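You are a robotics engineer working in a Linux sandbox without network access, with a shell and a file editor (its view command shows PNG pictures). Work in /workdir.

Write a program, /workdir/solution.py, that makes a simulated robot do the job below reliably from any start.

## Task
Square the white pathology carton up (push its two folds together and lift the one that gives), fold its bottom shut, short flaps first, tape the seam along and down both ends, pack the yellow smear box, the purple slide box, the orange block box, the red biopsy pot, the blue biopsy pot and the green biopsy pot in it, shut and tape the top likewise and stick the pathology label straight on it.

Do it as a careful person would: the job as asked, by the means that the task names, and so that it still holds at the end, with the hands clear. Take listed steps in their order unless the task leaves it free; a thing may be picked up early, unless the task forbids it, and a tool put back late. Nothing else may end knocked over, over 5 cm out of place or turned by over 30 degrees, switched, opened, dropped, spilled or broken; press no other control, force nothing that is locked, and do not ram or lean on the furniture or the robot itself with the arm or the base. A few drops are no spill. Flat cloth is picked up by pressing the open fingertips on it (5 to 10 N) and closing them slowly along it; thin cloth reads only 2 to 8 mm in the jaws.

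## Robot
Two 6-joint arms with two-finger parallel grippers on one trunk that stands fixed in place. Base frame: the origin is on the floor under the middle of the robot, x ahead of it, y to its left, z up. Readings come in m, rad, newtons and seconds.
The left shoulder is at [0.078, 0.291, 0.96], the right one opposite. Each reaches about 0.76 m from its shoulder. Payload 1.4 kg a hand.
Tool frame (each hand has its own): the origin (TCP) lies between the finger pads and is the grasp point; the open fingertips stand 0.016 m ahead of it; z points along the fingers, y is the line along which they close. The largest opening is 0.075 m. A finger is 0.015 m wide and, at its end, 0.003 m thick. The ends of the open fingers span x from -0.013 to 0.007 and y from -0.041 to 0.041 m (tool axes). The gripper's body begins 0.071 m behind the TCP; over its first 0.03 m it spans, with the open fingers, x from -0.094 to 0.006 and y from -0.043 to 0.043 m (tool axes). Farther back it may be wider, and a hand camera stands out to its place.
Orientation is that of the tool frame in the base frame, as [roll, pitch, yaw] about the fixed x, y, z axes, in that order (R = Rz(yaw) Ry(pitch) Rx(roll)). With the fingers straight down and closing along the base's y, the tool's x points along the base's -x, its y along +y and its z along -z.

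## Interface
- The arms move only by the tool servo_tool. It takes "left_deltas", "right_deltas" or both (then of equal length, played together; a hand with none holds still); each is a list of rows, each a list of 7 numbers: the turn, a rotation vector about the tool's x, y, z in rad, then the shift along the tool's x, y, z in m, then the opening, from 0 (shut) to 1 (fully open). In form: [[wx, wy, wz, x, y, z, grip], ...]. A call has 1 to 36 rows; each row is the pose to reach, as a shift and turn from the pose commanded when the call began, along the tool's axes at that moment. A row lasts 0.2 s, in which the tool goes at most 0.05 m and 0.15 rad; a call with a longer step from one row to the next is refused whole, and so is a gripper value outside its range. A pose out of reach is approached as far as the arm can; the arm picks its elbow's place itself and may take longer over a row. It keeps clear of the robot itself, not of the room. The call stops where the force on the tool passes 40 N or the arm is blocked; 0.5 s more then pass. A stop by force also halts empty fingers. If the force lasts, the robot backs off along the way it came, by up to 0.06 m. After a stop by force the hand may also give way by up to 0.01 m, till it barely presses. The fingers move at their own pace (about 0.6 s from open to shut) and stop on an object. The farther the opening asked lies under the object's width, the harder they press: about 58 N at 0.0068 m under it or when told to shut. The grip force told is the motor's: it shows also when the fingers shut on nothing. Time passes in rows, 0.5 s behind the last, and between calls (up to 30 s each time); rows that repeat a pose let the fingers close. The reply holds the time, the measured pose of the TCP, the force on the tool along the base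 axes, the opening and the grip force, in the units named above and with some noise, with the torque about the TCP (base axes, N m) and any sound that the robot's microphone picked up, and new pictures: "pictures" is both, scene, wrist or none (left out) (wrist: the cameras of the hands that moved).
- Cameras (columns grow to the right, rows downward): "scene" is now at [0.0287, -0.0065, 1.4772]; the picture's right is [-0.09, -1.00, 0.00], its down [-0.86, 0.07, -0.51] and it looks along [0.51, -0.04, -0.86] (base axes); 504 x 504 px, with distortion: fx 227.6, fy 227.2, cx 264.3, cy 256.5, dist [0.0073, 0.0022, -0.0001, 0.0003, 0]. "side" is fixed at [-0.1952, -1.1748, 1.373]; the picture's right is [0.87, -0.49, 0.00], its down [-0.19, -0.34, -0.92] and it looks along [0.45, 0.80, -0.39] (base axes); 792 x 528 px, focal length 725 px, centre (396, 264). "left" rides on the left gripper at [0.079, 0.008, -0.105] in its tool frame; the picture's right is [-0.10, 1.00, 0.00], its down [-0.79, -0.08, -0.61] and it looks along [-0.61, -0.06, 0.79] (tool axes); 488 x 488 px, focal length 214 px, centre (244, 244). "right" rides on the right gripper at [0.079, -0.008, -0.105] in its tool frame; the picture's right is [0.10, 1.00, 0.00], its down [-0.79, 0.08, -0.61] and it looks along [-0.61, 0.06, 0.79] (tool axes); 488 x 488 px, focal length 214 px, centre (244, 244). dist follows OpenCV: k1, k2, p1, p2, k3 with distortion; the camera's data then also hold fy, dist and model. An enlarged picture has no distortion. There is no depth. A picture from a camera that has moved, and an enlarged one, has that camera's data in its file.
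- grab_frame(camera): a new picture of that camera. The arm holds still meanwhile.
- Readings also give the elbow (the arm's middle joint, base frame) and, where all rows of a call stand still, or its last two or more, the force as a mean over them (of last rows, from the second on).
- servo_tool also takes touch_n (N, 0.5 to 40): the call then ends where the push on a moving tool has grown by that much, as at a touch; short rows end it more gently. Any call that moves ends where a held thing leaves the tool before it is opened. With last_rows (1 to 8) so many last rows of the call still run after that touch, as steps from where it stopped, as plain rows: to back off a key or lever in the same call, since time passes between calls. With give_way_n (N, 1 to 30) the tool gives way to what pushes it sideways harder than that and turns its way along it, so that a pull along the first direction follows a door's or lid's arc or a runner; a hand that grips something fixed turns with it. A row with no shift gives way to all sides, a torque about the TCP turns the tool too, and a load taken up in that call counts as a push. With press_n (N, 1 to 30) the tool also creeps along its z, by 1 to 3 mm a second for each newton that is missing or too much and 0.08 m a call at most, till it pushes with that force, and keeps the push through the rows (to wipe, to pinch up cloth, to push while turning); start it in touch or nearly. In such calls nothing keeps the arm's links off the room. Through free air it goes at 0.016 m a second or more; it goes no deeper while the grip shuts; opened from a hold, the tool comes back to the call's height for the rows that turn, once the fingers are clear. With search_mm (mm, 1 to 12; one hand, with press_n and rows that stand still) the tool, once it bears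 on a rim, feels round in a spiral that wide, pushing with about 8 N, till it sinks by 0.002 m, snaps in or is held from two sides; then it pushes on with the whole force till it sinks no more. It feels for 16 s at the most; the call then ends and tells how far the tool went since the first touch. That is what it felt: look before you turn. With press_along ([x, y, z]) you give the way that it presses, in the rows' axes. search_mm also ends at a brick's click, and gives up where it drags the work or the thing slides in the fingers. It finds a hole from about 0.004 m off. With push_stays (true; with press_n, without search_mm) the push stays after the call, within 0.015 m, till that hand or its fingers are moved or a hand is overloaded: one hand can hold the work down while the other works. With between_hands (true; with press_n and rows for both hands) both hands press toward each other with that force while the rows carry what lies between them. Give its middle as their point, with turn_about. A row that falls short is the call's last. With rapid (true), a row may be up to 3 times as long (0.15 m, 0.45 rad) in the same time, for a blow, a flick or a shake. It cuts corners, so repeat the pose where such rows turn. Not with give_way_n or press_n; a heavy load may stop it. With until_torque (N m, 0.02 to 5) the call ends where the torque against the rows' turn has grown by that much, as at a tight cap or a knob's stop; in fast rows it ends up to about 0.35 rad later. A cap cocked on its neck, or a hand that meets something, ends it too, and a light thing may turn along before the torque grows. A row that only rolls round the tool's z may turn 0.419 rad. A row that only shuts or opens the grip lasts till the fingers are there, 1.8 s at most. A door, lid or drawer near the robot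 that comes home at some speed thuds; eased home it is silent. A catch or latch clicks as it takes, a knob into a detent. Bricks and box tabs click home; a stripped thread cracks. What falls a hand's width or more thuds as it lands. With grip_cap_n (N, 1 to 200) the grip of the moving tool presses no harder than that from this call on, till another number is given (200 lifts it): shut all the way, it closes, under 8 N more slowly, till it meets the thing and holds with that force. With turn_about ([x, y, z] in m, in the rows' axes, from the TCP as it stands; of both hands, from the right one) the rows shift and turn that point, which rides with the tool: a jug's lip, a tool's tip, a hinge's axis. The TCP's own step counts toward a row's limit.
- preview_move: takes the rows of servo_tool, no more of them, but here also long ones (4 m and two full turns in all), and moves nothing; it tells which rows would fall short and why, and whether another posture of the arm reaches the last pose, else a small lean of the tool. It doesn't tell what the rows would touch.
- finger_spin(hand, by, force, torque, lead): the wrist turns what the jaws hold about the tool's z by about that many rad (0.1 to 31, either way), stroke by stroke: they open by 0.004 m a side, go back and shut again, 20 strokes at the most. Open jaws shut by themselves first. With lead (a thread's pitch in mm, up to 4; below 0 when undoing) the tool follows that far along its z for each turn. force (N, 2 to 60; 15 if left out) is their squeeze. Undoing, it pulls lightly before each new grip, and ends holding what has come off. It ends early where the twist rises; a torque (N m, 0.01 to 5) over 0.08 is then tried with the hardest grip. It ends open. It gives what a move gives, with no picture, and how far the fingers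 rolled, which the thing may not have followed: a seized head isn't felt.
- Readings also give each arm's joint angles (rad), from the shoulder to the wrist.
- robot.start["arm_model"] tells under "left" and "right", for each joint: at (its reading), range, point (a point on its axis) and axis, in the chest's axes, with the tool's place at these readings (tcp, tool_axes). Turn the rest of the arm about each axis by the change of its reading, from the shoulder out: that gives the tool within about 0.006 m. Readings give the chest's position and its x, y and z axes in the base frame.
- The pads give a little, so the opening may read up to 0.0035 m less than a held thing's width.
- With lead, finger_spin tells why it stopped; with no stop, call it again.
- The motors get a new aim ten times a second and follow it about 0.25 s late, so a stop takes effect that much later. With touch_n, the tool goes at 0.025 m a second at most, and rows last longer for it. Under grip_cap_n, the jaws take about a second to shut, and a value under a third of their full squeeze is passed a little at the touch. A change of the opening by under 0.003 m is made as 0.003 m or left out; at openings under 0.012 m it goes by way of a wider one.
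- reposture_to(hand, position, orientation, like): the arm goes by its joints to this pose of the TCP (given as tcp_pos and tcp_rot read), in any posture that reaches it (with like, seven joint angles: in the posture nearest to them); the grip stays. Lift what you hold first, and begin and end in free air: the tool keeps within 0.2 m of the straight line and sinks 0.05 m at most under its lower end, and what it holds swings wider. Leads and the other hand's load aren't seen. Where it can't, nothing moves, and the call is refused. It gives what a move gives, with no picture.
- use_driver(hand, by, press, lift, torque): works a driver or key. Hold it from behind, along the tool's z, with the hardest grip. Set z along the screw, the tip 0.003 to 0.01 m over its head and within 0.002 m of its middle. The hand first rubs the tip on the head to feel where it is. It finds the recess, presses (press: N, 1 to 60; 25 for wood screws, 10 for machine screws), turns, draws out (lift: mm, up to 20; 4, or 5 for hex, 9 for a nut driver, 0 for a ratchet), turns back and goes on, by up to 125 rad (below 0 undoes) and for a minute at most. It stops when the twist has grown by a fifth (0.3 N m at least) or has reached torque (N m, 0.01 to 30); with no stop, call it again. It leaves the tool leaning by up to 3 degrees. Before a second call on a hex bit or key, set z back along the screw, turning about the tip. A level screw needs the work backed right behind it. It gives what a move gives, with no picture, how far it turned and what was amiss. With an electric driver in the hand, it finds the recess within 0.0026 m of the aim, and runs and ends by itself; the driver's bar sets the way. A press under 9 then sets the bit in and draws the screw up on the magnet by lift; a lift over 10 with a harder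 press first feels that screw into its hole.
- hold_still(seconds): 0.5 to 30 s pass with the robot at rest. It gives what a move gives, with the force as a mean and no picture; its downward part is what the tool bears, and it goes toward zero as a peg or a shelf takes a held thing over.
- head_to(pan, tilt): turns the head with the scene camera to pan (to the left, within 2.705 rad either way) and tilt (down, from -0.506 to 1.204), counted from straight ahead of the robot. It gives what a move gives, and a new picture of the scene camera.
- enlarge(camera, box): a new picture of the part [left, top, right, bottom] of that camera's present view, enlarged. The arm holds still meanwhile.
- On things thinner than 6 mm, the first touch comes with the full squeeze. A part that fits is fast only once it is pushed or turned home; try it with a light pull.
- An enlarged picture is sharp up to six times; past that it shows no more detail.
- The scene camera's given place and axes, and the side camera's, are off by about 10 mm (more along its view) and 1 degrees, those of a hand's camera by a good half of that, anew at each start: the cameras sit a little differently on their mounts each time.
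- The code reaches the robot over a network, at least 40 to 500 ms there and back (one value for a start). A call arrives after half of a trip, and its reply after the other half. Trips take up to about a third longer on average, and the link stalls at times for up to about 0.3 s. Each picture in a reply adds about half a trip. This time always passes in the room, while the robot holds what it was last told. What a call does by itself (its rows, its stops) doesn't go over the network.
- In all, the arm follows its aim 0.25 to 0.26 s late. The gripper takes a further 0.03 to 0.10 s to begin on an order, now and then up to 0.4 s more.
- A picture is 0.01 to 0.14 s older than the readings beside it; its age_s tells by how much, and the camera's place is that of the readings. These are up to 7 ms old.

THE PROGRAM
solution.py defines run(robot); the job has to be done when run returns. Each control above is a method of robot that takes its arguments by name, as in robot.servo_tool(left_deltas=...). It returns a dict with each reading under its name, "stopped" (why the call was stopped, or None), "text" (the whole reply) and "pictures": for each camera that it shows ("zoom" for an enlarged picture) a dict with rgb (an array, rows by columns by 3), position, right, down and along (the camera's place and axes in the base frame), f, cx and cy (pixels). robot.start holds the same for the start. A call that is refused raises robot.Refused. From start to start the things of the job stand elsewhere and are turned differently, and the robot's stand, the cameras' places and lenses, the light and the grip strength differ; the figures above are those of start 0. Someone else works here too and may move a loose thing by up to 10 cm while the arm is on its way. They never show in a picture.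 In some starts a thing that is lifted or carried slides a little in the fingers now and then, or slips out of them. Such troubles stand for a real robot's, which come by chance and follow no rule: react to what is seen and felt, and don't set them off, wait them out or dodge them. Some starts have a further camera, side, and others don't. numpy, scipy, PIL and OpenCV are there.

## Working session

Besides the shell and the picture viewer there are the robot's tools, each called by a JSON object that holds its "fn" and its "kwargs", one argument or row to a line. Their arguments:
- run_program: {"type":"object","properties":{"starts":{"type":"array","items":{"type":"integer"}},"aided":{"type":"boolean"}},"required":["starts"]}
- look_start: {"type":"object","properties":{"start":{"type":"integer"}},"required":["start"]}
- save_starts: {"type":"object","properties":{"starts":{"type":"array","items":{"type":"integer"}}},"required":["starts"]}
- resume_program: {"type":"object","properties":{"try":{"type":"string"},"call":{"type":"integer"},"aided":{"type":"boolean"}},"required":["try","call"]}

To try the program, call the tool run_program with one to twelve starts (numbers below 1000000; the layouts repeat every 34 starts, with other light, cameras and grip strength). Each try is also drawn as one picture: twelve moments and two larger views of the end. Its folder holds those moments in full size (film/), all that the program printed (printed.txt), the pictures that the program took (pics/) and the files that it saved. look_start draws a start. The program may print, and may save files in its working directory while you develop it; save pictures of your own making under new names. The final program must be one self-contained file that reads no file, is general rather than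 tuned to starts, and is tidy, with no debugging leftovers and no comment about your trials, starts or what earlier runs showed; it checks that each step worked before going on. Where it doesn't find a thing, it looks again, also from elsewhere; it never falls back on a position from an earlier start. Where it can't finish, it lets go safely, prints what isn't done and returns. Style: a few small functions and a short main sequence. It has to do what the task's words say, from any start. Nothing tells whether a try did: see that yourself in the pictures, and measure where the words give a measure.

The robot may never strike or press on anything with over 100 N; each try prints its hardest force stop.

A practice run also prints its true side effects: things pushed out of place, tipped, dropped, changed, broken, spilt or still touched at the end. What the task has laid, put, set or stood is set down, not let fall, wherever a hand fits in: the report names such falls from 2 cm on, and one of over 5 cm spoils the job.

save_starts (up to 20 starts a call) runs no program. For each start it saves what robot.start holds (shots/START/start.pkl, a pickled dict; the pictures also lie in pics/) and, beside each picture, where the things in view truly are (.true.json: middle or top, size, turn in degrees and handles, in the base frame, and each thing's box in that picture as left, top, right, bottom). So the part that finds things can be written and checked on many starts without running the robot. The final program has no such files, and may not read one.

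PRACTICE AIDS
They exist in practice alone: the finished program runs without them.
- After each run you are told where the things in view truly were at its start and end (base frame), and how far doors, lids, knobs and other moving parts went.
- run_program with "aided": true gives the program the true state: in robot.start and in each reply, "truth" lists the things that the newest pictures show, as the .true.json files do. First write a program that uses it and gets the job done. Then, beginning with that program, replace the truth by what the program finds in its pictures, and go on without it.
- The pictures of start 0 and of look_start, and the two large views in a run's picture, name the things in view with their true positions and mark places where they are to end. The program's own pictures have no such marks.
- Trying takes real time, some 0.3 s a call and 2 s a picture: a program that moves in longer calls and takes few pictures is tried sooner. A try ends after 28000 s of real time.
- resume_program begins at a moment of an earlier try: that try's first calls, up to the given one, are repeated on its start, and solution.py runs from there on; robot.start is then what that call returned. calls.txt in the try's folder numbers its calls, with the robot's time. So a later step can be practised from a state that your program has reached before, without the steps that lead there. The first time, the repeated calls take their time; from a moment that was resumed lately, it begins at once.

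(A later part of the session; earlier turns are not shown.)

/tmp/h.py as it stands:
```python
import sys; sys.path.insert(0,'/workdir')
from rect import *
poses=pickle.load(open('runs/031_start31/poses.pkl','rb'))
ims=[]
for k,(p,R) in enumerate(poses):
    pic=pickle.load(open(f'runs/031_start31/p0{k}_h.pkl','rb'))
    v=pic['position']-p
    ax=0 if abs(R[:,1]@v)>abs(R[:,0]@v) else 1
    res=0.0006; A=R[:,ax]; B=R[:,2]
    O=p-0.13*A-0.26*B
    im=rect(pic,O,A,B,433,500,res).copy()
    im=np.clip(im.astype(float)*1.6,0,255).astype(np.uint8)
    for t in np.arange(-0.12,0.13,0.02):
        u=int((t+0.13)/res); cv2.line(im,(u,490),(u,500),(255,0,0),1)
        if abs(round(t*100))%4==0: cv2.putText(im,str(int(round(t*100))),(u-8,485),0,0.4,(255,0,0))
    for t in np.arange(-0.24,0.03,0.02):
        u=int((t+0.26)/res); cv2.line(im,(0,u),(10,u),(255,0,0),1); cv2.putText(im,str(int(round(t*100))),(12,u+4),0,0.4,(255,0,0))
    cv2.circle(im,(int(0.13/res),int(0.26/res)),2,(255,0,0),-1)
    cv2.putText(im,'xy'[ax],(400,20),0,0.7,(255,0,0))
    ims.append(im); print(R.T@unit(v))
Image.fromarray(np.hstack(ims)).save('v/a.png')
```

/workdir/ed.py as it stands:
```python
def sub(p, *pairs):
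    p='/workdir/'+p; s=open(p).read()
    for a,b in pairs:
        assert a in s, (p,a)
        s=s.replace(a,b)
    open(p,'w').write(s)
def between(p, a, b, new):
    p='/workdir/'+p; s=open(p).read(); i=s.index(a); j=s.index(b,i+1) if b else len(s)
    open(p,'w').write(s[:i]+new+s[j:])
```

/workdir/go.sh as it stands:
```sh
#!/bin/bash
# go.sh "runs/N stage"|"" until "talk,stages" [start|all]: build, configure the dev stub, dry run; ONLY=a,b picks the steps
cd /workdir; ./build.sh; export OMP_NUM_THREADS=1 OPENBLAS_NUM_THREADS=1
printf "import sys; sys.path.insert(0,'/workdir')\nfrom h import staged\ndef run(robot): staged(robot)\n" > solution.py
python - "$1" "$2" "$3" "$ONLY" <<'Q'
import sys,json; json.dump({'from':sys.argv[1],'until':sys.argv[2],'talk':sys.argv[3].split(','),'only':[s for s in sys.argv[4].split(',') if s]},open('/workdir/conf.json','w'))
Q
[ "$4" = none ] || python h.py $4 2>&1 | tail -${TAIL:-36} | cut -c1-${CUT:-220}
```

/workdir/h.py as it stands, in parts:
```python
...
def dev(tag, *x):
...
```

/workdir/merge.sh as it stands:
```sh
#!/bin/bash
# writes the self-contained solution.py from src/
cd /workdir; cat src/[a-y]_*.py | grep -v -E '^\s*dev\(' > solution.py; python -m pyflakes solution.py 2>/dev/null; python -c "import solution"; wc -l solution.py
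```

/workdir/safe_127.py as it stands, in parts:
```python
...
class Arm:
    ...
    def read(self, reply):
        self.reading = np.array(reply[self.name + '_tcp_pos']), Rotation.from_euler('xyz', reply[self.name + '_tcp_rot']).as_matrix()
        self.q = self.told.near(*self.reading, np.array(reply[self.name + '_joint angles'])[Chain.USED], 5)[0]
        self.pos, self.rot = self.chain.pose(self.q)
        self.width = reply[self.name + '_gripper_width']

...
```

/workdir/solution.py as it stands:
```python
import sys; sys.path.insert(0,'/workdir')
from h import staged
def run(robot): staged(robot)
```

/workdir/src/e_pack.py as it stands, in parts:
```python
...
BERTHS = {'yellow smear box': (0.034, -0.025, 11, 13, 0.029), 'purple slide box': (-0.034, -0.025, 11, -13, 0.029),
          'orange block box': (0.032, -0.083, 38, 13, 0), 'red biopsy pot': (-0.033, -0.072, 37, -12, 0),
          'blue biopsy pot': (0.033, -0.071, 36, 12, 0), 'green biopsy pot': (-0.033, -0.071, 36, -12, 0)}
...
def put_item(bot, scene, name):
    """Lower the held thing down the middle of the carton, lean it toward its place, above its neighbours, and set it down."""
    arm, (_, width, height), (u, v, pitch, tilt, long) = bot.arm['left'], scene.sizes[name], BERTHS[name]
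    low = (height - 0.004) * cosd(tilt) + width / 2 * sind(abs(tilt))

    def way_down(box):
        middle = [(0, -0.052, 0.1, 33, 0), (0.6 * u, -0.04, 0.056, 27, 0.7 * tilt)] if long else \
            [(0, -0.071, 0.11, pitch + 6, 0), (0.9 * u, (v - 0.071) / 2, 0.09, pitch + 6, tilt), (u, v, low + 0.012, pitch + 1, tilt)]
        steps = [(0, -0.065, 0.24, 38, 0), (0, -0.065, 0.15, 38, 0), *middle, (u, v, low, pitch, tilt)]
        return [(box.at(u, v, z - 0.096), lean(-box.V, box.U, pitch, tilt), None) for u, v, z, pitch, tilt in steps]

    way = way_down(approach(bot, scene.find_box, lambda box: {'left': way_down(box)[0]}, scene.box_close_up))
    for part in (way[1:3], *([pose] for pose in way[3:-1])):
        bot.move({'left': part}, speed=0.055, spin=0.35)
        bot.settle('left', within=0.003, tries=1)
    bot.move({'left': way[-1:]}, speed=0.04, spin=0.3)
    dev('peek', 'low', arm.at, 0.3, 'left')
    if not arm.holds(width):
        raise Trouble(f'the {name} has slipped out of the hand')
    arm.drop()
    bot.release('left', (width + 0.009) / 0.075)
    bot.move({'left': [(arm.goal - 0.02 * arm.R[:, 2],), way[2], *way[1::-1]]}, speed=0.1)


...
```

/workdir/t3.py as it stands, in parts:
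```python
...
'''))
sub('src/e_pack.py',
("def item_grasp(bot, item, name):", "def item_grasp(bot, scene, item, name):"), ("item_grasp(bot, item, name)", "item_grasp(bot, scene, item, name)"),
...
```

View /tmp/m.png

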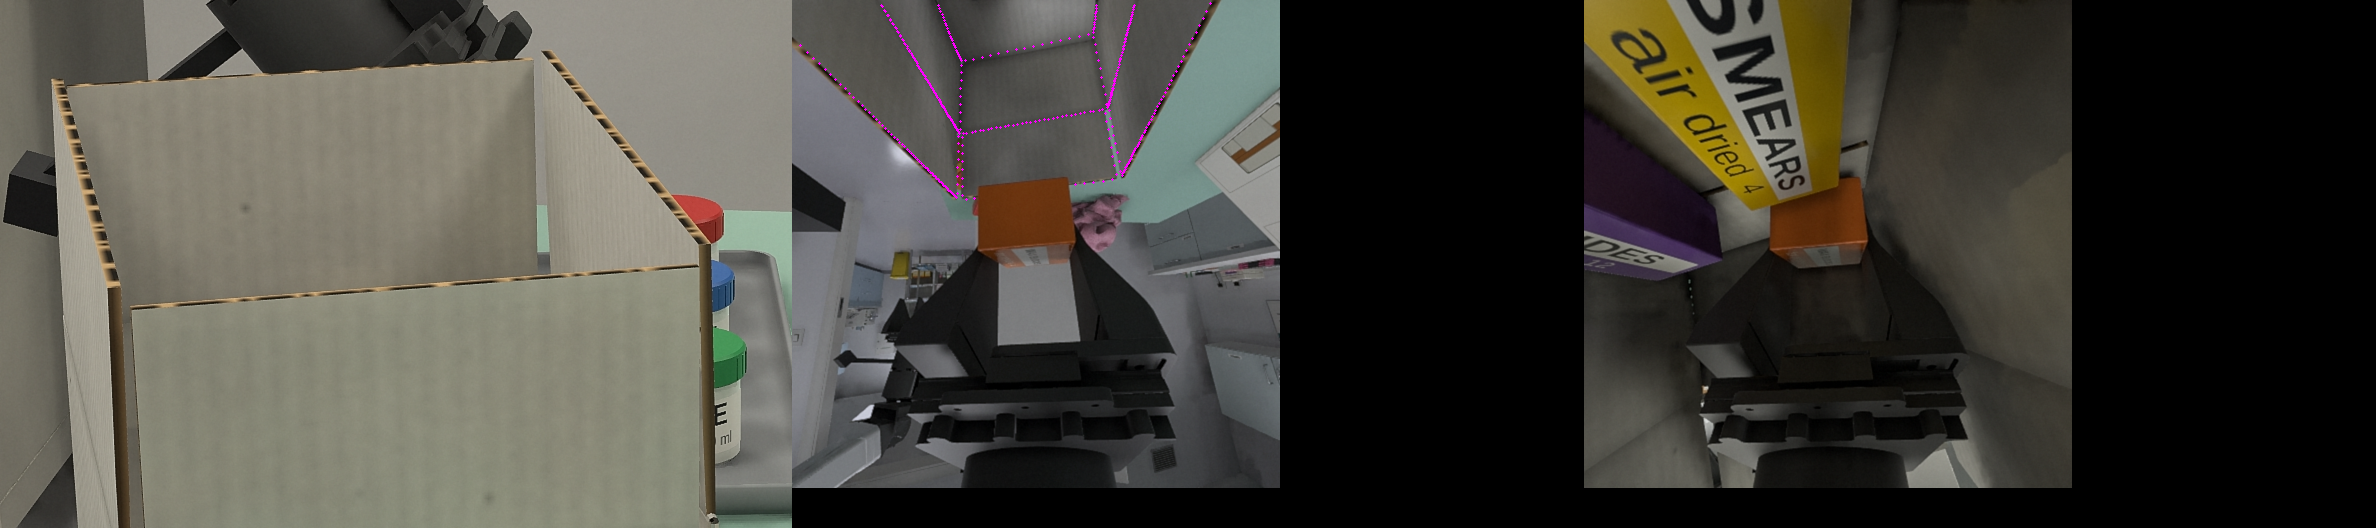

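```bash
cd /workdir && python - <<'E'
from ed import *
sub('src/e_pack.py',("(0.032, -0.083, 38, 13, 0)","(0.032, -0.077, 38, 13, -0.007)"),
("[(0, -0.071, 0.11, pitch + 6, 0), (0.9 * u, (v - 0.071) / 2, 0.09, pitch + 6, tilt), (u, v, low + 0.012, pitch + 1, tilt)]",
 "[(0, -0.071, 0.11, pitch + 6, 0), (0.9 * u, -0.071, 0.09, pitch + 6, tilt), (u, v, low + 0.012, pitch + 1, tilt)]"),
("(u, v, pitch, tilt, long) =","(u, v, pitch, tilt, ahead) ="),(" if long else \\"," if ahead > 0 else \\"))
E
NOROUTE=1 CUT=400 TAIL=40 G=-0.012 S=0 ./go.sh "" red "all" all | grep -o "^[0-9]* \|FAIL.*\|orange [^|]*" | tr '\n' ' '; ./go.sh "runs/126_start2069 purple" red "orange,red,shorts2,longs2" none
```

```text
0  1  3  5  6  7  8  11  12  15  16  19  20  21  22  23  orange dev=10@lput_item:2189  25  26  28  29  orange dev=5@lput_item:2189  31  orange more ora=-20@ 32  33  
```

{"fn": "resume_program", "kwargs": {
  "try": "126_start2069",
  "call": 709,
  "aided": true
}}

```text
start 2069: the program ran to its end; ended at 1237 s after 63 calls; force stops 0; side effects: none; picture: runs/132_start2069/film.png
truly, at the start (base frame, m): white pathology carton middle [0.508, 0.015, 0.742], turned -85.0 degrees; yellow smear box middle [0.425, 0.199, 0.755], turned 9.0 degrees; white pathology carton inside top [0.464, 0.011, 0.818], turned -85.0 degrees; purple slide box middle [0.403, 0.367, 0.759], turned 10.0 degrees; orange block box middle [0.414, 0.283, 0.761], turned 4.0 degrees; red biopsy pot middle [0.497, 0.379, 0.765], turned 7.0 degrees; blue biopsy pot middle [0.509, 0.295, 0.765], turned 7.0 degrees; green biopsy pot middle [0.52, 0.211, 0.765], turned 7.0 degrees; pathology label middle [0.537, -0.508, 0.815], turned -103.0 degrees; white pathology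 carton front bottom flap middle [0.42, 0.007, 0.742], turned to 0.0 degrees (shut 90.0, open 0.0); white pathology carton left bottom flap middle [0.42, 0.042, 0.748], turned to 0.0 degrees (shut 90.0, open 0.0); white pathology carton back bottom flap middle [0.432, -0.142, 0.751], turned to 0.0 degrees (shut 90.0, open 0.0); white pathology carton right bottom flap middle [0.439, -0.177, 0.744], turned to -0.0 degrees (shut 90.0, open 0.0); specimen tray middle [0.454, 0.288, 0.746], turned 7.0 degrees; white pathology carton left wall middle [0.505, 0.05, 0.748], turned to 2.0 degrees (shut 90.0, open 0.0); white pathology carton back wall middle [0.521, -0.135, 0.751], turned to 178.0 degrees (shut 90.0, open 0.0)
truly, at the end (base frame, m): white pathology carton middle [0.528, -0.01, 0.792], turned -73.0 degrees; yellow smear box middle [0.481, -0.016, 0.757], turned -75.0 degrees; white pathology carton inside top [0.455, -0.033, 0.748], turned -73.0 degrees; purple slide box middle [0.427, -0.048, 0.761], turned -71.0 degrees; orange block box middle [0.508, -0.095, 0.764], turned -69.0 degrees; red biopsy pot middle [0.446, -0.108, 0.768], turned -2.0 degrees; blue biopsy pot middle [0.509, 0.295, 0.765], turned 7.0 degrees; green biopsy pot middle [0.52, 0.211, 0.765], turned 7.0 degrees; pathology label middle [0.537, -0.508, 0.815], turned -103.0 degrees; white pathology carton left top flap middle [0.422, 0.073, 0.877], turned to -0.6 degrees (shut 90.0, open 0.0); white pathology carton front top flap middle [0.527, -0.011, 0.881], turned to 1.2 degrees (shut 90.0, open 0.0); white pathology carton back top flap middle [0.383, -0.057, 0.881], turned to 1.2 degrees (shut 90.0, open 0.0); white pathology carton left wall middle [0.422, 0.073, 0.792],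 turned to 88.9 degrees (shut 90.0, open 0.0); white pathology carton back wall middle [0.382, -0.058, 0.792], turned to 91.1 degrees (shut 90.0, open 0.0); white pathology carton left bottom flap middle [0.434, 0.037, 0.746], turned to 89.9 degrees (shut 90.0, open 0.0); white pathology carton right top flap middle [0.488, -0.142, 0.877], turned to -1.4 degrees (shut 90.0, open 0.0)
truly, parts that move: white pathology carton front bottom flap turns from 90 (shut) to 0 (open) degrees: 0 at the start, 0 to 90.2 on the way, 90.1 at the end; white pathology carton left bottom flap turns from 90 (shut) to 0 (open) degrees: 0 at the start, 0 to 89.9 on the way, 89.9 at the end; white pathology carton back bottom flap turns from 90 (shut) to 0 (open) degrees: 0 at the start, 0 to 90.2 on the way, 90.2 at the end; white pathology carton right bottom flap turns from 90 (shut) to 0 (open) degrees: -0 at the start, -0 to 89.9 on the way, 89.9 at the end; white pathology carton left wall turns from 90 (shut) to 0 (open) degrees: 2 at the start, 2 to 88.9 on the way, 88.9 at the end; white pathology carton back wall turns from 90 (shut) to 0 (open) degrees: 178 at the start, 91.1 to 178 on the way, 91.1 at the end; white pathology carton left top flap turns from 90 (shut) to 0 (open) degrees: -0.6 at the start, -0.6 to -0.6 on the way, -0.6 at the end; white pathology carton front top flap turns from 90 (shut) to 0 (open) degrees: 1.2 at the start, 1.2 to 1.2 on the way, 1.2 at the end
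```

```bash
cd /workdir && d=$(ls -d runs/13*_start2069 | tail -1); cat $d/log.txt | cut -c1-260
```

```text
   grasp ora 0.015 tilt 0 pitch 38   fit 0 close 1.00/96 [407 285 4 -3] 
   fit 1 close 0.97/29 [505 393 -3 -7] 
   fit 2 close 0.84/32 [495 299 -3 -1] 
   grasp ora 0.015 tilt 0 pitch 38   grasp ora 0.015 tilt 0 pitch 38   down [0.984 0.055 3.095] 68.0
   3 gripped   fit 5 close 0.91/434 [449 -33 19 0] 
   6 low l[-1 1 1]   8 inside 678   yellow[31 9 9]t3 purple[-30 -6 13]t3 orange[33 -74 16]t0

== orange 739
   grasp red 0.015 tilt 0 pitch 37   fit 9 close 0.90/51 [488 377 -3 -4] 
   fit 10 close 0.81/26 [499 297 -3 -1] 
   grasp red 0.015 tilt 0 pitch 37   grasp red 0.015 tilt 0 pitch 37   down [-0.588  1.193  0.236] 64.0
   11 gripped r[0 1 3]   ASTRAY 752 red left 10 0.4
   ASTRAY 753 red left 2 0.4
   fit 13 close 0.92/412 [457 -37 18 -1] 
   14 low l[0 2 1]   16 inside 390   yellow[30 9 9]t3 purple[-31 -6 13]t3 orange[33 -75 16]t0 red[-30 -69 20]t0

== red 772
```

```bash
cd /workdir && ./merge.sh; diff solution.py safe_127.py; python -m pyflakes solution.py 2>&1 | head; python -c "import ast;ast.parse(open('solution.py').read())" && grep -c "dev(" solution.py
```

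```text
2317 solution.py
1182c1182
<         guess = box.moved(LABEL_U, 0, 0.0025, 90)
---
>         guess = box.moved(-0.034, 0, 0.0025, 90)
1558c1558
<     """Plough each short flap in, then fold both far past square, as they spring back. The top's go less far, and are held longer."""
---
>     """Plough each short flap in, then fold both far past square, as they spring back."""
1573,1574c1573
<     way = [pressed(box, 45, 0), pressed(box, 70, 4)] + [pressed(box, a, a / 24) for a in (90, 105, 120, 135)]
<     bot.both(way, speed=0.05, rest=50 if np.isclose(box.top[2], UPRIGHT) else 2)
---
>     bot.both([pressed(box, 45, 0), pressed(box, 70, 4)] + [pressed(box, a, a / 24) for a in (90, 105, 120, 135)], speed=0.05, rest=2)
1983d1981
< # The orange box goes right against the end wall, to clear the yellow one.
1985c1983
<           'orange block box': (0.032, -0.077, 38, 13, -0.007), 'red biopsy pot': (-0.033, -0.072, 37, -12, 0),
---
>           'orange block box': (0.032, -0.078, 38, 13, 0), 'red biopsy pot': (-0.033, -0.072, 37, -12, 0),
2117c2115
<     arm, (_, width, height), (u, v, pitch, tilt, ahead) = bot.arm['left'], scene.sizes[name], BERTHS[name]
---
>     arm, (_, width, height), (u, v, pitch, tilt, long) = bot.arm['left'], scene.sizes[name], BERTHS[name]
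2121,2122c2119,2120
<         middle = [(0, -0.052, 0.1, 33, 0), (0.6 * u, -0.04, 0.056, 27, 0.7 * tilt)] if ahead > 0 else \
<             [(0, -0.071, 0.11, pitch + 6, 0), (0.9 * u, -0.071, 0.09, pitch + 6, tilt), (u, v, low + 0.012, pitch + 1, tilt)]
---
>         middle = [(0, -0.052, 0.1, 33, 0), (0.6 * u, -0.04, 0.056, 27, 0.7 * tilt)] if long else \
>             [(0, v, 0.11, pitch + 6, 0), (0.9 * u, v, 0.09, pitch + 6, tilt), (u, v, low + 0.012, pitch + 1, tilt)]
python3.13: No module named pyflakes
0
```

{"fn": "run_program", "kwargs": {
  "starts": [1048,1049,1050,1051,1052,1053,1054,1055,1056,1057,1058,1059]
}}

```text
start 1048: the program ran to its end; ended at 1948 s after 1111 calls; force stops 0; side effects: none; picture: runs/133_start1048/film.png
truly, at the start (base frame, m): white pathology carton middle [0.457, 0.053, 0.742], turned -84.0 degrees; yellow smear box middle [0.582, 0.41, 0.755], turned 136.0 degrees; white pathology carton inside top [0.413, 0.049, 0.818], turned -84.0 degrees; purple slide box middle [0.459, 0.292, 0.759], turned 137.0 degrees; orange block box middle [0.521, 0.351, 0.761], turned 130.0 degrees; red biopsy pot middle [0.394, 0.361, 0.765], turned 134.0 degrees; blue biopsy pot middle [0.455, 0.42, 0.765], turned 134.0 degrees; green biopsy pot middle [0.516, 0.478, 0.765], turned 134.0 degrees; pathology label middle [0.466, -0.449, 0.815], turned -107.0 degrees; white pathology carton back bottom flap middle [0.384, -0.105, 0.751], turned to 0.0 degrees (shut 90.0, open 0.0); white pathology carton front bottom flap middle [0.369, 0.044, 0.742], turned to 0.0 degrees (shut 90.0, open 0.0); white pathology carton left bottom flap middle [0.369, 0.079, 0.748], turned to 0.0 degrees (shut 90.0, open 0.0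); white pathology carton right bottom flap middle [0.392, -0.14, 0.744], turned to -0.0 degrees (shut 90.0, open 0.0); white pathology carton back wall middle [0.472, -0.096, 0.751], turned to 178.0 degrees (shut 90.0, open 0.0); white pathology carton left wall middle [0.454, 0.088, 0.748], turned to 2.0 degrees (shut 90.0, open 0.0); white pathology carton right wall middle [0.476, -0.131, 0.744], turned to 2.0 degrees (shut 90.0, open 0.0)
truly, at the end (base frame, m): white pathology carton middle [0.433, 0.012, 0.792], turned 90.0 degrees; yellow smear box middle [0.475, 0.013, 0.758], turned -89.0 degrees; white pathology carton inside top [0.51, 0.011, 0.748], turned 90.0 degrees; purple slide box middle [0.541, 0.017, 0.76], turned -89.0 degrees; orange block box middle [0.477, 0.087, 0.764], turned -84.0 degrees; red biopsy pot middle [0.543, 0.087, 0.768], turned -78.0 degrees; blue biopsy pot middle [0.542, -0.055, 0.768], turned 106.0 degrees; green biopsy pot middle [0.478, -0.058, 0.768], turned 103.0 degrees; pathology label middle [0.477, 0.01, 0.845], turned 0.0 degrees; label feeder middle [0.49, -0.456, 0.777], turned -107.0 degrees; specimen tray middle [0.493, 0.38, 0.746], turned 134.0 degrees
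truly, parts that move: white pathology carton back bottom flap turns from 90 (shut) to 0 (open) degrees: 0 at the start, -16 to 90.3 on the way, 90 at the end; white pathology carton front bottom flap turns from 90 (shut) to 0 (open) degrees: 0 at the start, -0.2 to 90.3 on the way, 90 at the end; white pathology carton left bottom flap turns from 90 (shut) to 0 (open) degrees: 0 at the start, 0 to 146 on the way, 89.7 at the end; white pathology carton right bottom flap turns from 90 (shut) to 0 (open) degrees: -0 at the start, -0 to 140.9 on the way, 89.7 at the end; white pathology carton back wall turns from 90 (shut) to 0 (open) degrees: 178 at the start, 45 to 178 on the way, 91.2 at the end; white pathology carton left wall turns from 90 (shut) to 0 (open) degrees: 2 at the start, 2 to 135 on the way, 88.8 at the end; white pathology carton right wall turns from 90 (shut) to 0 (open) degrees: 2 at the start, 2 to 135 on the way, 88.8 at the end; white pathology carton left top flap turns from 90 (shut) to 0 (open) degrees: 0 at the start, -2 to 130 on the way, 89.9 at the end
Done.

start 1049: the program ran to its end; ended at 1797 s after 1100 calls; force stops 0; side effects: none; picture: runs/133_start1049/film.png
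truly, at the start (base frame, m): white pathology carton middle [0.508, 0.015, 0.742], turned -85.0 degrees; yellow smear box middle [0.425, 0.199, 0.755], turned 9.0 degrees; white pathology carton inside top [0.464, 0.011, 0.818], turned -85.0 degrees; purple slide box middle [0.403, 0.367, 0.759], turned 10.0 degrees; orange block box middle [0.414, 0.283, 0.761], turned 4.0 degrees; red biopsy pot middle [0.497, 0.379, 0.765], turned 7.0 degrees; blue biopsy pot middle [0.509, 0.295, 0.765], turned 7.0 degrees; green biopsy pot middle [0.52, 0.211, 0.765], turned 7.0 degrees; pathology label middle [0.537, -0.508, 0.815], turned -103.0 degrees; white pathology carton back bottom flap middle [0.432, -0.142, 0.751], turned to 0.0 degrees (shut 90.0, open 0.0); white pathology carton front bottom flap middle [0.42, 0.007, 0.742], turned to 0.0 degrees (shut 90.0, open 0.0); white pathology carton right bottom flap middle [0.439, -0.177, 0.744], turned to -0.0 degrees (shut 90.0, open 0.0); white pathology carton left bottom flap middle [0.42, 0.042, 0.748], turned to 0.0 degrees (shut 90.0, open 0.0); white pathology carton back wall middle [0.521, -0.135, 0.751], turned to 178.0 degrees (shut 90.0, open 0.0); white pathology carton right wall middle [0.524, -0.17, 0.744], turned to 2.0 degrees (shut 90.0, open 0.0); white pathology carton left wall middle [0.505, 0.05, 0.748], turned to 2.0 degrees (shut 90.0, open 0.0)
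truly, at the end (base frame, m): white pathology carton middle [0.438, 0.017, 0.792], turned 93.0 degrees; yellow smear box middle [0.479, 0.017, 0.756], turned 94.0 degrees; white pathology carton inside top [0.514, 0.022, 0.748], turned 93.0 degrees; purple slide box middle [0.546, 0.024, 0.762], turned 92.0 degrees; orange block box middle [0.473, 0.094, 0.764], turned 97.0 degrees; red biopsy pot middle [0.541, 0.09, 0.768], turned 163.0 degrees; blue biopsy pot middle [0.551, -0.04, 0.768], turned 14.0 degrees; green biopsy pot middle [0.486, -0.043, 0.768], turned 0.0 degrees; pathology label middle [0.484, 0.015, 0.846], turned 3.0 degrees; label feeder middle [0.562, -0.514, 0.777], turned -103.0 degrees; specimen tray middle [0.454, 0.288, 0.746], turned 7.0 degrees; red tape gun middle [0.52, -0.336, 0.769], turned 5.0 degrees
truly, parts that move: white pathology carton back bottom flap turns from 90 (shut) to 0 (open) degrees: 0 at the start, -22.3 to 90.3 on the way, 90 at the end; white pathology carton front bottom flap turns from 90 (shut) to 0 (open) degrees: 0 at the start, 0 to 90.3 on the way, 90 at the end; white pathology carton right bottom flap turns from 90 (shut) to 0 (open) degrees: -0 at the start, -0 to 143.4 on the way, 89.7 at the end; white pathology carton left bottom flap turns from 90 (shut) to 0 (open) degrees: 0 at the start, 0 to 148.4 on the way, 89.7 at the end; white pathology carton back wall turns from 90 (shut) to 0 (open) degrees: 178 at the start, 45 to 178 on the way, 91.2 at the end; white pathology carton right wall turns from 90 (shut) to 0 (open) degrees: 2 at the start, 2 to 135 on the way, 88.8 at the end; white pathology carton left wall turns from 90 (shut) to 0 (open) degrees: 2 at the start, 2 to 97.4 on the way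, 88.8 at the end; white pathology carton left top flap turns from 90 (shut) to 0 (open) degrees: 0 at the start, -3.6 to 130 on the way, 89.9 at the end
Done.

start 1050: the program ran to its end; ended at 1779 s after 1081 calls; force stops 0; side effects: none; picture: runs/133_start1050/film.png
truly, at the start (base frame, m): white pathology carton middle [0.38, 0.149, 0.742], turned -118.0 degrees; yellow smear box middle [0.458, 0.537, 0.755], turned 161.0 degrees; white pathology carton inside top [0.34, 0.17, 0.818], turned -118.0 degrees; purple slide box middle [0.397, 0.378, 0.759], turned 162.0 degrees; orange block box middle [0.427, 0.458, 0.761], turned 155.0 degrees; red biopsy pot middle [0.308, 0.412, 0.765], turned 159.0 degrees; blue biopsy pot middle [0.339, 0.492, 0.765], turned 159.0 degrees; green biopsy pot middle [0.369, 0.571, 0.765], turned 159.0 degrees; pathology label middle [0.382, -0.413, 0.815], turned -72.0 degrees; white pathology carton back bottom flap middle [0.231, 0.058, 0.751], turned to 0.0 degrees (shut 90.0, open 0.0); white pathology carton back wall middle [0.31, 0.016, 0.751], turned to 178.0 degrees (shut 90.0, open 0.0); white pathology carton right bottom flap middle [0.218, 0.025, 0.744], turned to -0.0 degrees (shut 90.0, open 0.0); white pathology carton right wall middle [0.293, -0.015, 0.744], turned to 2.0 degrees (shut 90.0, open 0.0); white pathology carton back top flap middle [0.388, -0.025, 0.751], turned to 0.0 degrees (shut 90.0, open 0.0); white pathology carton right top flap middle [0.368, -0.054, 0.744], turned to -0.0 degrees (shut 90.0, open 0.0); specimen tray middle [0.39, 0.472, 0.746], turned 159.0 degrees
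truly, at the end (base frame, m): white pathology carton middle [0.444, 0.016, 0.792], turned 92.0 degrees; yellow smear box middle [0.489, 0.013, 0.756], turned -89.0 degrees; white pathology carton inside top [0.52, 0.018, 0.748], turned 92.0 degrees; purple slide box middle [0.557, 0.014, 0.761], turned -88.0 degrees; orange block box middle [0.491, 0.089, 0.764], turned -81.0 degrees; red biopsy pot middle [0.556, 0.109, 0.768], turned 171.0 degrees; blue biopsy pot middle [0.555, -0.048, 0.768], turned -3.0 degrees; green biopsy pot middle [0.49, -0.048, 0.768], turned -5.0 degrees; pathology label middle [0.487, 0.014, 0.845], turned 1.0 degrees; specimen tray middle [0.39, 0.472, 0.746], turned 159.0 degrees; label feeder middle [0.407, -0.406, 0.777], turned -72.0 degrees; pink patient top middle [0.607, -0.453, 0.784], its own corners (two of the hem, then the upper outer ends) [[0.616, -0.547, 0.744], [0.588, -0.443, 0.742], [0.736, -0.534, 0.752], [0.548, -0.522, 0.741]], the middle of its top edge [0.64, -0.343, 0.744], 12% lying open; red tape gun middle [0.373, -0.229, 0.769], turned -7.0 degrees
truly, parts that move: white pathology carton back bottom flap turns from 90 (shut) to 0 (open) degrees: 0 at the start, -17.3 to 90.3 on the way, 90 at the end; white pathology carton back wall turns from 90 (shut) to 0 (open) degrees: 178 at the start, 45 to 178 on the way, 90.5 at the end; white pathology carton right bottom flap turns from 90 (shut) to 0 (open) degrees: -0 at the start, -0 to 140.3 on the way, 89.7 at the end; white pathology carton right wall turns from 90 (shut) to 0 (open) degrees: 2 at the start, 2 to 135 on the way, 89.5 at the end; white pathology carton back top flap turns from 90 (shut) to 0 (open) degrees: 0 at the start, -0.6 to 90.3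 on the way, 90.2 at the end; white pathology carton right top flap turns from 90 (shut) to 0 (open) degrees: -0 at the start, -2.2 to 138.4 on the way, 89.9 at the end; white pathology carton front bottom flap turns from 90 (shut) to 0 (open) degrees: 0 at the start, -1.2 to 90.3 on the way, 90 at the end; white pathology carton left bottom flap turns from 90 (shut) to 0 (open) degrees: 0 at the start, 0 to 148.6 on the way, 89.7 at the end
Done.

start 1051: the program ran to its end; ended at 1833 s after 1132 calls; force stops 0; side effects: none; picture: runs/133_start1051/film.png
truly, at the start (base frame, m): white pathology carton middle [0.418, -0.034, 0.742], turned -77.0 degrees; yellow smear box middle [0.347, 0.215, 0.755], turned 24.0 degrees; white pathology carton inside top [0.375, -0.044, 0.818], turned -77.0 degrees; purple slide box middle [0.283, 0.373, 0.759], turned 25.0 degrees; orange block box middle [0.315, 0.294, 0.761], turned 18.0 degrees; red biopsy pot middle [0.371, 0.408, 0.765], turned 22.0 degrees; blue biopsy pot middle [0.403, 0.33, 0.765], turned 22.0 degrees; green biopsy pot middle [0.435, 0.251, 0.765], turned 22.0 degrees; pathology label middle [0.34, -0.571, 0.815], turned -72.0 degrees; white pathology carton left bottom flap middle [0.328, -0.019, 0.748], turned to 0.0 degrees (shut 90.0, open 0.0); white pathology carton front bottom flap middle [0.332, -0.054, 0.742], turned to 0.0 degrees (shut 90.0, open 0.0); specimen tray middle [0.352, 0.309, 0.746], turned 22.0 degrees; white pathology carton left wall middle [0.41, 0.0, 0.748], turned to 2.0 degrees (shut 90.0, open 0.0); white pathology carton back bottom flap middle [0.366, -0.2, 0.751], turned to 0.0 degrees (shut 90.0, open 0.0); white pathology carton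 back wall middle [0.453, -0.18, 0.751], turned to 178.0 degrees (shut 90.0, open 0.0); white pathology carton left top flap middle [0.493, 0.02, 0.748], turned to 0.0 degrees (shut 90.0, open 0.0)
truly, at the end (base frame, m): white pathology carton middle [0.436, 0.019, 0.792], turned 89.0 degrees; yellow smear box middle [0.472, 0.023, 0.756], turned 91.0 degrees; white pathology carton inside top [0.512, 0.018, 0.748], turned 89.0 degrees; purple slide box middle [0.535, 0.025, 0.76], turned 90.0 degrees; orange block box middle [0.482, 0.095, 0.764], turned 90.0 degrees; red biopsy pot middle [0.549, 0.092, 0.768], turned -165.0 degrees; blue biopsy pot middle [0.546, -0.048, 0.768], turned 20.0 degrees; green biopsy pot middle [0.48, -0.048, 0.768], turned 12.0 degrees; pathology label middle [0.478, 0.015, 0.846], turned -1.0 degrees; label feeder middle [0.365, -0.564, 0.777], turned -72.0 degrees; red tape gun middle [0.386, -0.381, 0.769], turned -7.0 degrees; specimen tray middle [0.352, 0.309, 0.746], turned 22.0 degrees; disinfectant spray trigger middle [0.63, 0.73, 0.979], turned to -0.0 degrees (shut 0.0, open 22.0); pink patient top middle [0.607, -0.603, 0.784], its own corners (two of the hem, then the upper outer ends) [[0.616, -0.697, 0.744], [0.588, -0.593, 0.742], [0.736, -0.684, 0.752], [0.548, -0.672, 0.741]], the middle of its top edge [0.64, -0.493, 0.744], 12% lying open; sponge middle [0.64, 0.62, 0.82]; disinfectant spray middle [0.63, 0.767, 0.917], turned 0.0 degrees
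truly, parts that move: white pathology carton left bottom flap turns from 90 (shut) to 0 (open) degrees: 0 at the start, 0 to 147.7 on the way, 89.7 at the end; white pathology carton front bottom flap turns from 90 (shut) to 0 (open) degrees: 0 at the start, 0 to 90.3 on the way, 90 at the end; white pathology carton left wall turns from 90 (shut) to 0 (open) degrees: 2 at the start, 2 to 135 on the way, 88.8 at the end; white pathology carton back bottom flap turns from 90 (shut) to 0 (open) degrees: 0 at the start, -17 to 90.3 on the way, 90 at the end; white pathology carton back wall turns from 90 (shut) to 0 (open) degrees: 178 at the start, 45 to 178 on the way, 91.2 at the end; white pathology carton left top flap turns from 90 (shut) to 0 (open) degrees: 0 at the start, -1.1 to 130 on the way, 89.9 at the end; white pathology carton front top flap turns from 90 (shut) to 0 (open) degrees: 0 at the start, -11.9 to 90.3 on the way, 90.2 at the end; disinfectant spray trigger turns from 0 (shut) to 22 (open) degrees: -0 at the start, -0 to -0 on the way, -0 at the end
pack has not worked: stopped in row 6 (left hand): the held thing left the tool; the commanded pose is now the measured one.
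Done.

start 1052: the program ran to its end; ended at 2009 s after 1158 calls; force stops 0; side effects: none; picture: runs/133_start1052/film.png
truly, at the start (base frame, m): white pathology carton middle [0.412, 0.128, 0.742], turned -106.0 degrees; yellow smear box middle [0.392, 0.362, 0.755], turned 6.0 degrees; white pathology carton inside top [0.369, 0.14, 0.818], turned -106.0 degrees; purple slide box middle [0.38, 0.531, 0.759], turned 7.0 degrees; orange block box middle [0.386, 0.446, 0.761], turned 0.0 degrees; red biopsy pot middle [0.474, 0.538, 0.765], turned 4.0 degrees; blue biopsy pot middle [0.481, 0.453, 0.765], turned 4.0 degrees; green biopsy pot middle [0.487, 0.368, 0.765], turned 4.0 degrees; pathology label middle [0.399, -0.418, 0.815], turned -82.0 degrees; white pathology carton back bottom flap middle [0.286, 0.008, 0.751], turned to 0.0 degrees (shut 90.0, open 0.0); white pathology carton right bottom flap middle [0.28, -0.027, 0.744], turned to -0.0 degrees (shut 90.0, open 0.0); specimen tray middle [0.426, 0.449, 0.746], turned 4.0 degrees; white pathology carton back wall middle [0.371, -0.016, 0.751], turned to 178.0 degrees (shut 90.0, open 0.0); white pathology carton front bottom flap middle [0.327, 0.152, 0.742], turned to 0.0 degrees (shut 90.0, open 0.0); white pathology carton left bottom flap middle [0.34, 0.185, 0.748], turned to 0.0 degrees (shut 90.0, open 0.0); white pathology carton left wall middle [0.422, 0.162, 0.748], turned to 2.0 degrees (shut 90.0, open 0.0)
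truly, at the end (base frame, m): white pathology carton middle [0.438, 0.01, 0.792], turned 91.0 degrees; yellow smear box middle [0.474, 0.015, 0.756], turned -90.0 degrees; white pathology carton inside top [0.515, 0.012, 0.748], turned 91.0 degrees; purple slide box middle [0.546, 0.018, 0.76], turned 91.0 degrees; orange block box middle [0.483, 0.087, 0.764], turned 91.0 degrees; red biopsy pot middle [0.549, 0.079, 0.768], turned 12.0 degrees; blue biopsy pot middle [0.547, -0.053, 0.768], turned -13.0 degrees; green biopsy pot middle [0.487, -0.054, 0.768], turned -30.0 degrees; pathology label middle [0.479, 0.006, 0.845], turned 1.0 degrees; label feeder middle [0.425, -0.414, 0.777], turned -82.0 degrees; specimen tray middle [0.426, 0.449, 0.746], turned 4.0 degrees; red tape gun middle [0.423, -0.239, 0.769], turned 4.0 degrees
truly, parts that move: white pathology carton back bottom flap turns from 90 (shut) to 0 (open) degrees: 0 at the start, -20.5 to 90.3 on the way, 90 at the end; white pathology carton right bottom flap turns from 90 (shut) to 0 (open) degrees: -0 at the start, -0 to 145.7 on the way, 89.7 at the end; white pathology carton back wall turns from 90 (shut) to 0 (open) degrees: 178 at the start, 45 to 178 on the way, 90.7 at the end; white pathology carton front bottom flap turns from 90 (shut) to 0 (open) degrees: 0 at the start, -0.6 to 90.3 on the way, 90 at the end; white pathology carton left bottom flap turns from 90 (shut) to 0 (open) degrees: 0 at the start, 0 to 145.3 on the way, 89.7 at the end; white pathology carton left wall turns from 90 (shut) to 0 (open) degrees: 2 at the start, 2 to 135 on the way, 89.3 at the end; white pathology carton back top flap turns from 90 (shut) to 0 (open) degrees: 0 at the start, -0.3 to 90.3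 on the way, 90.2 at the end; white pathology carton left top flap turns from 90 (shut) to 0 (open) degrees: 0 at the start, -2.4 to 130 on the way, 89.9 at the end
pack has not worked: stopped in row 5 (left hand): the held thing left the tool; the commanded pose is now the measured one.
return_gun has not worked: stopped in row 8 (right hand): the held thing left the tool; the commanded pose is now the measured one.
Done.

start 1053: the program ran to its end; ended at 2169 s after 1331 calls; force stops 0; side effects: none; picture: runs/133_start1053/film.png
truly, at the start (base frame, m): white pathology carton middle [0.54, 0.073, 0.742], turned -123.0 degrees; yellow smear box middle [0.452, 0.49, 0.755], turned -91.0 degrees; white pathology carton inside top [0.503, 0.097, 0.818], turned -123.0 degrees; purple slide box middle [0.622, 0.482, 0.759], turned -90.0 degrees; orange block box middle [0.537, 0.486, 0.761], turned -97.0 degrees; red biopsy pot middle [0.617, 0.387, 0.765], turned -93.0 degrees; blue biopsy pot middle [0.533, 0.391, 0.765], turned -93.0 degrees; green biopsy pot middle [0.448, 0.395, 0.765], turned -93.0 degrees; pathology label middle [0.469, -0.428, 0.815], turned -120.0 degrees; white pathology carton back bottom flap middle [0.383, -0.004, 0.751], turned to 0.0 degrees (shut 90.0, open 0.0); white pathology carton right bottom flap middle [0.367, -0.035, 0.744], turned to -0.0 degrees (shut 90.0, open 0.0); white pathology carton back wall middle [0.458, -0.053, 0.751], turned to 178.0 degrees (shut 90.0, open 0.0); specimen tray middle [0.535, 0.446, 0.746], turned -93.0 degrees; white pathology carton front bottom flap middle [0.466, 0.121, 0.742], turned to 0.0 degrees (shut 90.0, open 0.0); white pathology carton left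 bottom flap middle [0.488, 0.149, 0.748], turned to 0.0 degrees (shut 90.0, open 0.0); white pathology carton back top flap middle [0.532, -0.101, 0.751], turned to 0.0 degrees (shut 90.0, open 0.0)
truly, at the end (base frame, m): white pathology carton middle [0.433, 0.022, 0.792], turned 89.0 degrees; yellow smear box middle [0.47, 0.021, 0.758], turned -91.0 degrees; white pathology carton inside top [0.51, 0.021, 0.748], turned 89.0 degrees; purple slide box middle [0.548, 0.038, 0.761], turned 92.0 degrees; orange block box middle [0.479, 0.1, 0.764], turned -87.0 degrees; red biopsy pot middle [0.546, 0.101, 0.768], turned -22.0 degrees; blue biopsy pot middle [0.54, -0.039, 0.768], turned -116.0 degrees; green biopsy pot middle [0.472, -0.047, 0.768], turned -124.0 degrees; pathology label middle [0.478, 0.018, 0.845], turned -1.0 degrees; label feeder middle [0.492, -0.441, 0.777], turned -120.0 degrees; specimen tray middle [0.535, 0.446, 0.746], turned -93.0 degrees
truly, parts that move: white pathology carton back bottom flap turns from 90 (shut) to 0 (open) degrees: 0 at the start, -13.9 to 90.3 on the way, 90 at the end; white pathology carton right bottom flap turns from 90 (shut) to 0 (open) degrees: -0 at the start, -0 to 140.7 on the way, 89.7 at the end; white pathology carton back wall turns from 90 (shut) to 0 (open) degrees: 178 at the start, 45 to 178 on the way, 91.3 at the end; white pathology carton front bottom flap turns from 90 (shut) to 0 (open) degrees: 0 at the start, -1.5 to 90.3 on the way, 90 at the end; white pathology carton left bottom flap turns from 90 (shut) to 0 (open) degrees: 0 at the start, 0 to 147.5 on the way, 89.7 at the end; white pathology carton back top flap turns from 90 (shut) to 0 (open) degrees: 0 at the start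, -0.3 to 90.3 on the way, 90.2 at the end; white pathology carton left wall turns from 90 (shut) to 0 (open) degrees: 2 at the start, 2 to 102.8 on the way, 88.7 at the end; white pathology carton left top flap turns from 90 (shut) to 0 (open) degrees: 0 at the start, -2.5 to 130 on the way, 90 at the end
pack has not worked: the purple slide box is out of reach.
pack has not worked: the fingers do not get down beside the purple slide box.
pack has not worked: the fingers do not get down beside the purple slide box.
pack has not worked: the purple slide box is out of reach.
Done.

start 1054: the program ran to its end; ended at 1920 s after 1124 calls; force stops 0; side effects: none; picture: runs/133_start1054/film.png
truly, at the start (base frame, m): white pathology carton middle [0.516, 0.008, 0.742], turned -83.0 degrees; yellow smear box middle [0.5, 0.395, 0.755], turned -170.0 degrees; white pathology carton inside top [0.472, 0.003, 0.818], turned -83.0 degrees; purple slide box middle [0.525, 0.227, 0.759], turned -169.0 degrees; orange block box middle [0.513, 0.311, 0.761], turned -175.0 degrees; red biopsy pot middle [0.431, 0.213, 0.765], turned -172.0 degrees; blue biopsy pot middle [0.419, 0.297, 0.765], turned -172.0 degrees; green biopsy pot middle [0.406, 0.381, 0.765], turned -172.0 degrees; pathology label middle [0.476, -0.505, 0.815], turned -110.0 degrees; white pathology carton front bottom flap middle [0.428, -0.002, 0.742], turned to 0.0 degrees (shut 90.0, open 0.0); white pathology carton left bottom flap middle [0.428, 0.033, 0.748], turned to 0.0 degrees (shut 90.0, open 0.0); white pathology carton back bottom flap middle [0.445, -0.151, 0.751], turned to 0.0 degrees (shut 90.0, open 0.0); white pathology carton right bottom flap middle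 [0.453, -0.185, 0.744], turned to -0.0 degrees (shut 90.0, open 0.0); white pathology carton left wall middle [0.512, 0.043, 0.748], turned to 2.0 degrees (shut 90.0, open 0.0); white pathology carton back wall middle [0.533, -0.141, 0.751], turned to 178.0 degrees (shut 90.0, open 0.0); white pathology carton right wall middle [0.537, -0.176, 0.744], turned to 2.0 degrees (shut 90.0, open 0.0)
truly, at the end (base frame, m): white pathology carton middle [0.433, 0.015, 0.792], turned 90.0 degrees; yellow smear box middle [0.478, 0.021, 0.756], turned -90.0 degrees; white pathology carton inside top [0.509, 0.016, 0.748], turned 90.0 degrees; purple slide box middle [0.542, 0.023, 0.76], turned -90.0 degrees; orange block box middle [0.479, 0.093, 0.764], turned -89.0 degrees; red biopsy pot middle [0.546, 0.091, 0.768], turned -18.0 degrees; blue biopsy pot middle [0.537, -0.051, 0.768], turned 180.0 degrees; green biopsy pot middle [0.473, -0.05, 0.768], turned 168.0 degrees; pathology label middle [0.48, 0.014, 0.845], turned 1.0 degrees; label feeder middle [0.5, -0.514, 0.777], turned -110.0 degrees; specimen tray middle [0.473, 0.305, 0.746], turned -171.0 degrees
truly, parts that move: white pathology carton front bottom flap turns from 90 (shut) to 0 (open) degrees: 0 at the start, -0.4 to 90.3 on the way, 90 at the end; white pathology carton left bottom flap turns from 90 (shut) to 0 (open) degrees: 0 at the start, 0 to 148.2 on the way, 89.7 at the end; white pathology carton back bottom flap turns from 90 (shut) to 0 (open) degrees: 0 at the start, -20.4 to 90.3 on the way, 90 at the end; white pathology carton right bottom flap turns from 90 (shut) to 0 (open) degrees: -0 at the start, -0.1 to 142.5 on the way, 89.7 at the end; white pathology carton left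 wall turns from 90 (shut) to 0 (open) degrees: 2 at the start, 2 to 135 on the way, 88.8 at the end; white pathology carton back wall turns from 90 (shut) to 0 (open) degrees: 178 at the start, 45 to 178 on the way, 91.2 at the end; white pathology carton right wall turns from 90 (shut) to 0 (open) degrees: 2 at the start, 2 to 135 on the way, 88.8 at the end; white pathology carton left top flap turns from 90 (shut) to 0 (open) degrees: 0 at the start, -0.4 to 130 on the way, 90 at the end
Done.

start 1055: the program ran to its end; ended at 1994 s after 1211 calls; force stops 1, the hardest at 40 N; side effects: none; picture: runs/133_start1055/film.png
truly, at the start (base frame, m): white pathology carton middle [0.445, 0.088, 0.742], turned -6.0 degrees; yellow smear box middle [0.59, 0.422, 0.755], turned 119.0 degrees; white pathology carton inside top [0.44, 0.043, 0.818], turned -6.0 degrees; purple slide box middle [0.438, 0.346, 0.759], turned 120.0 degrees; orange block box middle [0.514, 0.384, 0.761], turned 113.0 degrees; red biopsy pot middle [0.396, 0.43, 0.765], turned 117.0 degrees; blue biopsy pot middle [0.472, 0.468, 0.765], turned 117.0 degrees; green biopsy pot middle [0.548, 0.506, 0.765], turned 117.0 degrees; pathology label middle [0.49, -0.444, 0.815], turned -85.0 degrees; white pathology carton left bottom flap middle [0.401, 0.007, 0.748], turned to 0.0 degrees (shut 90.0, open 0.0); white pathology carton left wall middle [0.41, 0.091, 0.748], turned to 2.0 degrees (shut 90.0, open 0.0); white pathology carton front bottom flap middle [0.436, -0.001, 0.742], turned to 0.0 degrees (shut 90.0, open 0.0); white pathology carton left top flap middle [0.418, 0.176, 0.748], turned to 0.0 degrees (shut 90.0, open 0.0); white pathology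 carton front top flap middle [0.454, 0.176, 0.742], turned to 0.0 degrees (shut 90.0, open 0.0); white pathology carton back bottom flap middle [0.585, -0.016, 0.751], turned to 0.0 degrees (shut 90.0, open 0.0); white pathology carton back wall middle [0.594, 0.072, 0.751], turned to 178.0 degrees (shut 90.0, open 0.0)
truly, at the end (base frame, m): white pathology carton middle [0.434, 0.02, 0.792], turned 88.0 degrees; yellow smear box middle [0.474, 0.024, 0.756], turned 88.0 degrees; white pathology carton inside top [0.511, 0.018, 0.748], turned 88.0 degrees; purple slide box middle [0.549, 0.014, 0.76], turned -91.0 degrees; orange block box middle [0.483, 0.097, 0.764], turned -89.0 degrees; red biopsy pot middle [0.553, 0.084, 0.768], turned -97.0 degrees; blue biopsy pot middle [0.542, -0.047, 0.768], turned 92.0 degrees; green biopsy pot middle [0.474, -0.053, 0.768], turned -55.0 degrees; pathology label middle [0.48, 0.014, 0.845], turned -1.0 degrees; label feeder middle [0.516, -0.442, 0.777], turned -85.0 degrees; specimen tray middle [0.496, 0.419, 0.746], turned 117.0 degrees
truly, parts that move: white pathology carton left bottom flap turns from 90 (shut) to 0 (open) degrees: 0 at the start, 0 to 148 on the way, 89.7 at the end; white pathology carton left wall turns from 90 (shut) to 0 (open) degrees: 2 at the start, 2 to 135 on the way, 88.9 at the end; white pathology carton front bottom flap turns from 90 (shut) to 0 (open) degrees: 0 at the start, -1.3 to 90.3 on the way, 90 at the end; white pathology carton left top flap turns from 90 (shut) to 0 (open) degrees: 0 at the start, -2.3 to 130 on the way, 89.9 at the end; white pathology carton front top flap turns from 90 (shut) to 0 (open) degrees: 0 at the start, -12.2 to 90.3 on the way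, 90.2 at the end; white pathology carton back bottom flap turns from 90 (shut) to 0 (open) degrees: 0 at the start, -14.6 to 90.3 on the way, 90 at the end; white pathology carton back wall turns from 90 (shut) to 0 (open) degrees: 178 at the start, 45 to 178 on the way, 91.1 at the end; white pathology carton back top flap turns from 90 (shut) to 0 (open) degrees: 0 at the start, -0.3 to 90.3 on the way, 90.2 at the end
square_up has not worked: stopped in row 3 (left hand): the force on the tool passed its limit at 40 N (the readings are from after the stop); the commanded pose is now the measured one.
square_up has not worked: the carton does not open.
Done.

start 1056: the program ran to its end; ended at 2154 s after 1152 calls; force stops 0; side effects: none; picture: runs/133_start1056/film.png
truly, at the start (base frame, m): white pathology carton middle [0.47, 0.022, 0.742], turned -79.0 degrees; yellow smear box middle [0.437, 0.246, 0.755], turned 28.0 degrees; white pathology carton inside top [0.426, 0.013, 0.818], turned -79.0 degrees; purple slide box middle [0.362, 0.398, 0.759], turned 29.0 degrees; orange block box middle [0.399, 0.322, 0.761], turned 22.0 degrees; red biopsy pot middle [0.447, 0.44, 0.765], turned 26.0 degrees; blue biopsy pot middle [0.484, 0.364, 0.765], turned 26.0 degrees; green biopsy pot middle [0.522, 0.288, 0.765], turned 26.0 degrees; pathology label middle [0.455, -0.513, 0.815], turned -99.0 degrees; white pathology carton left bottom flap middle [0.379, 0.04, 0.748], turned to 0.0 degrees (shut 90.0, open 0.0); white pathology carton front bottom flap middle [0.383, 0.004, 0.742], turned to 0.0 degrees (shut 90.0, open 0.0); specimen tray middle [0.435, 0.34, 0.746], turned 26.0 degrees; white pathology carton back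 bottom flap middle [0.412, -0.143, 0.751], turned to 0.0 degrees (shut 90.0, open 0.0); white pathology carton left wall middle [0.463, 0.056, 0.748], turned to 2.0 degrees (shut 90.0, open 0.0); white pathology carton right bottom flap middle [0.423, -0.176, 0.744], turned to -0.0 degrees (shut 90.0, open 0.0); white pathology carton back wall middle [0.499, -0.125, 0.751], turned to 178.0 degrees (shut 90.0, open 0.0)
truly, at the end (base frame, m): white pathology carton middle [0.436, 0.021, 0.792], turned 90.0 degrees; yellow smear box middle [0.484, 0.026, 0.756], turned 91.0 degrees; white pathology carton inside top [0.513, 0.022, 0.748], turned 90.0 degrees; purple slide box middle [0.545, 0.028, 0.76], turned 91.0 degrees; orange block box middle [0.484, 0.098, 0.764], turned 90.0 degrees; red biopsy pot middle [0.546, 0.09, 0.768], turned 177.0 degrees; blue biopsy pot middle [0.545, -0.04, 0.768], turned 9.0 degrees; green biopsy pot middle [0.478, -0.044, 0.768], turned 15.0 degrees; pathology label middle [0.481, 0.018, 0.845], turned 1.0 degrees; label feeder middle [0.48, -0.517, 0.777], turned -99.0 degrees; specimen tray middle [0.435, 0.34, 0.746], turned 26.0 degrees; red tape gun middle [0.483, -0.334, 0.769], turned 13.0 degrees
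truly, parts that move: white pathology carton left bottom flap turns from 90 (shut) to 0 (open) degrees: 0 at the start, 0 to 145.7 on the way, 89.7 at the end; white pathology carton front bottom flap turns from 90 (shut) to 0 (open) degrees: 0 at the start, -0.3 to 90.3 on the way, 90 at the end; white pathology carton back bottom flap turns from 90 (shut) to 0 (open) degrees: 0 at the start, -20.1 to 90.3 on the way, 90 at the end; white pathology carton left wall turns from 90 (shut) to 0 (open) degrees: 2 at the start, 2 to 135 on the way, 88.8 at the end; white pathology carton right bottom flap turns from 90 (shut) to 0 (open) degrees: -0 at the start, -0 to 146.4 on the way, 89.7 at the end; white pathology carton back wall turns from 90 (shut) to 0 (open) degrees: 178 at the start, 45 to 178 on the way, 91.2 at the end; white pathology carton left top flap turns from 90 (shut) to 0 (open) degrees: 0 at the start, -1.8 to 130 on the way, 89.9 at the end; white pathology carton front top flap turns from 90 (shut) to 0 (open) degrees: 0 at the start, -11.1 to 90.3 on the way, 90.2 at the end
Done.

start 1057: the program ran to its end; ended at 2017 s after 1076 calls; force stops 0; side effects: none; picture: runs/133_start1057/film.png
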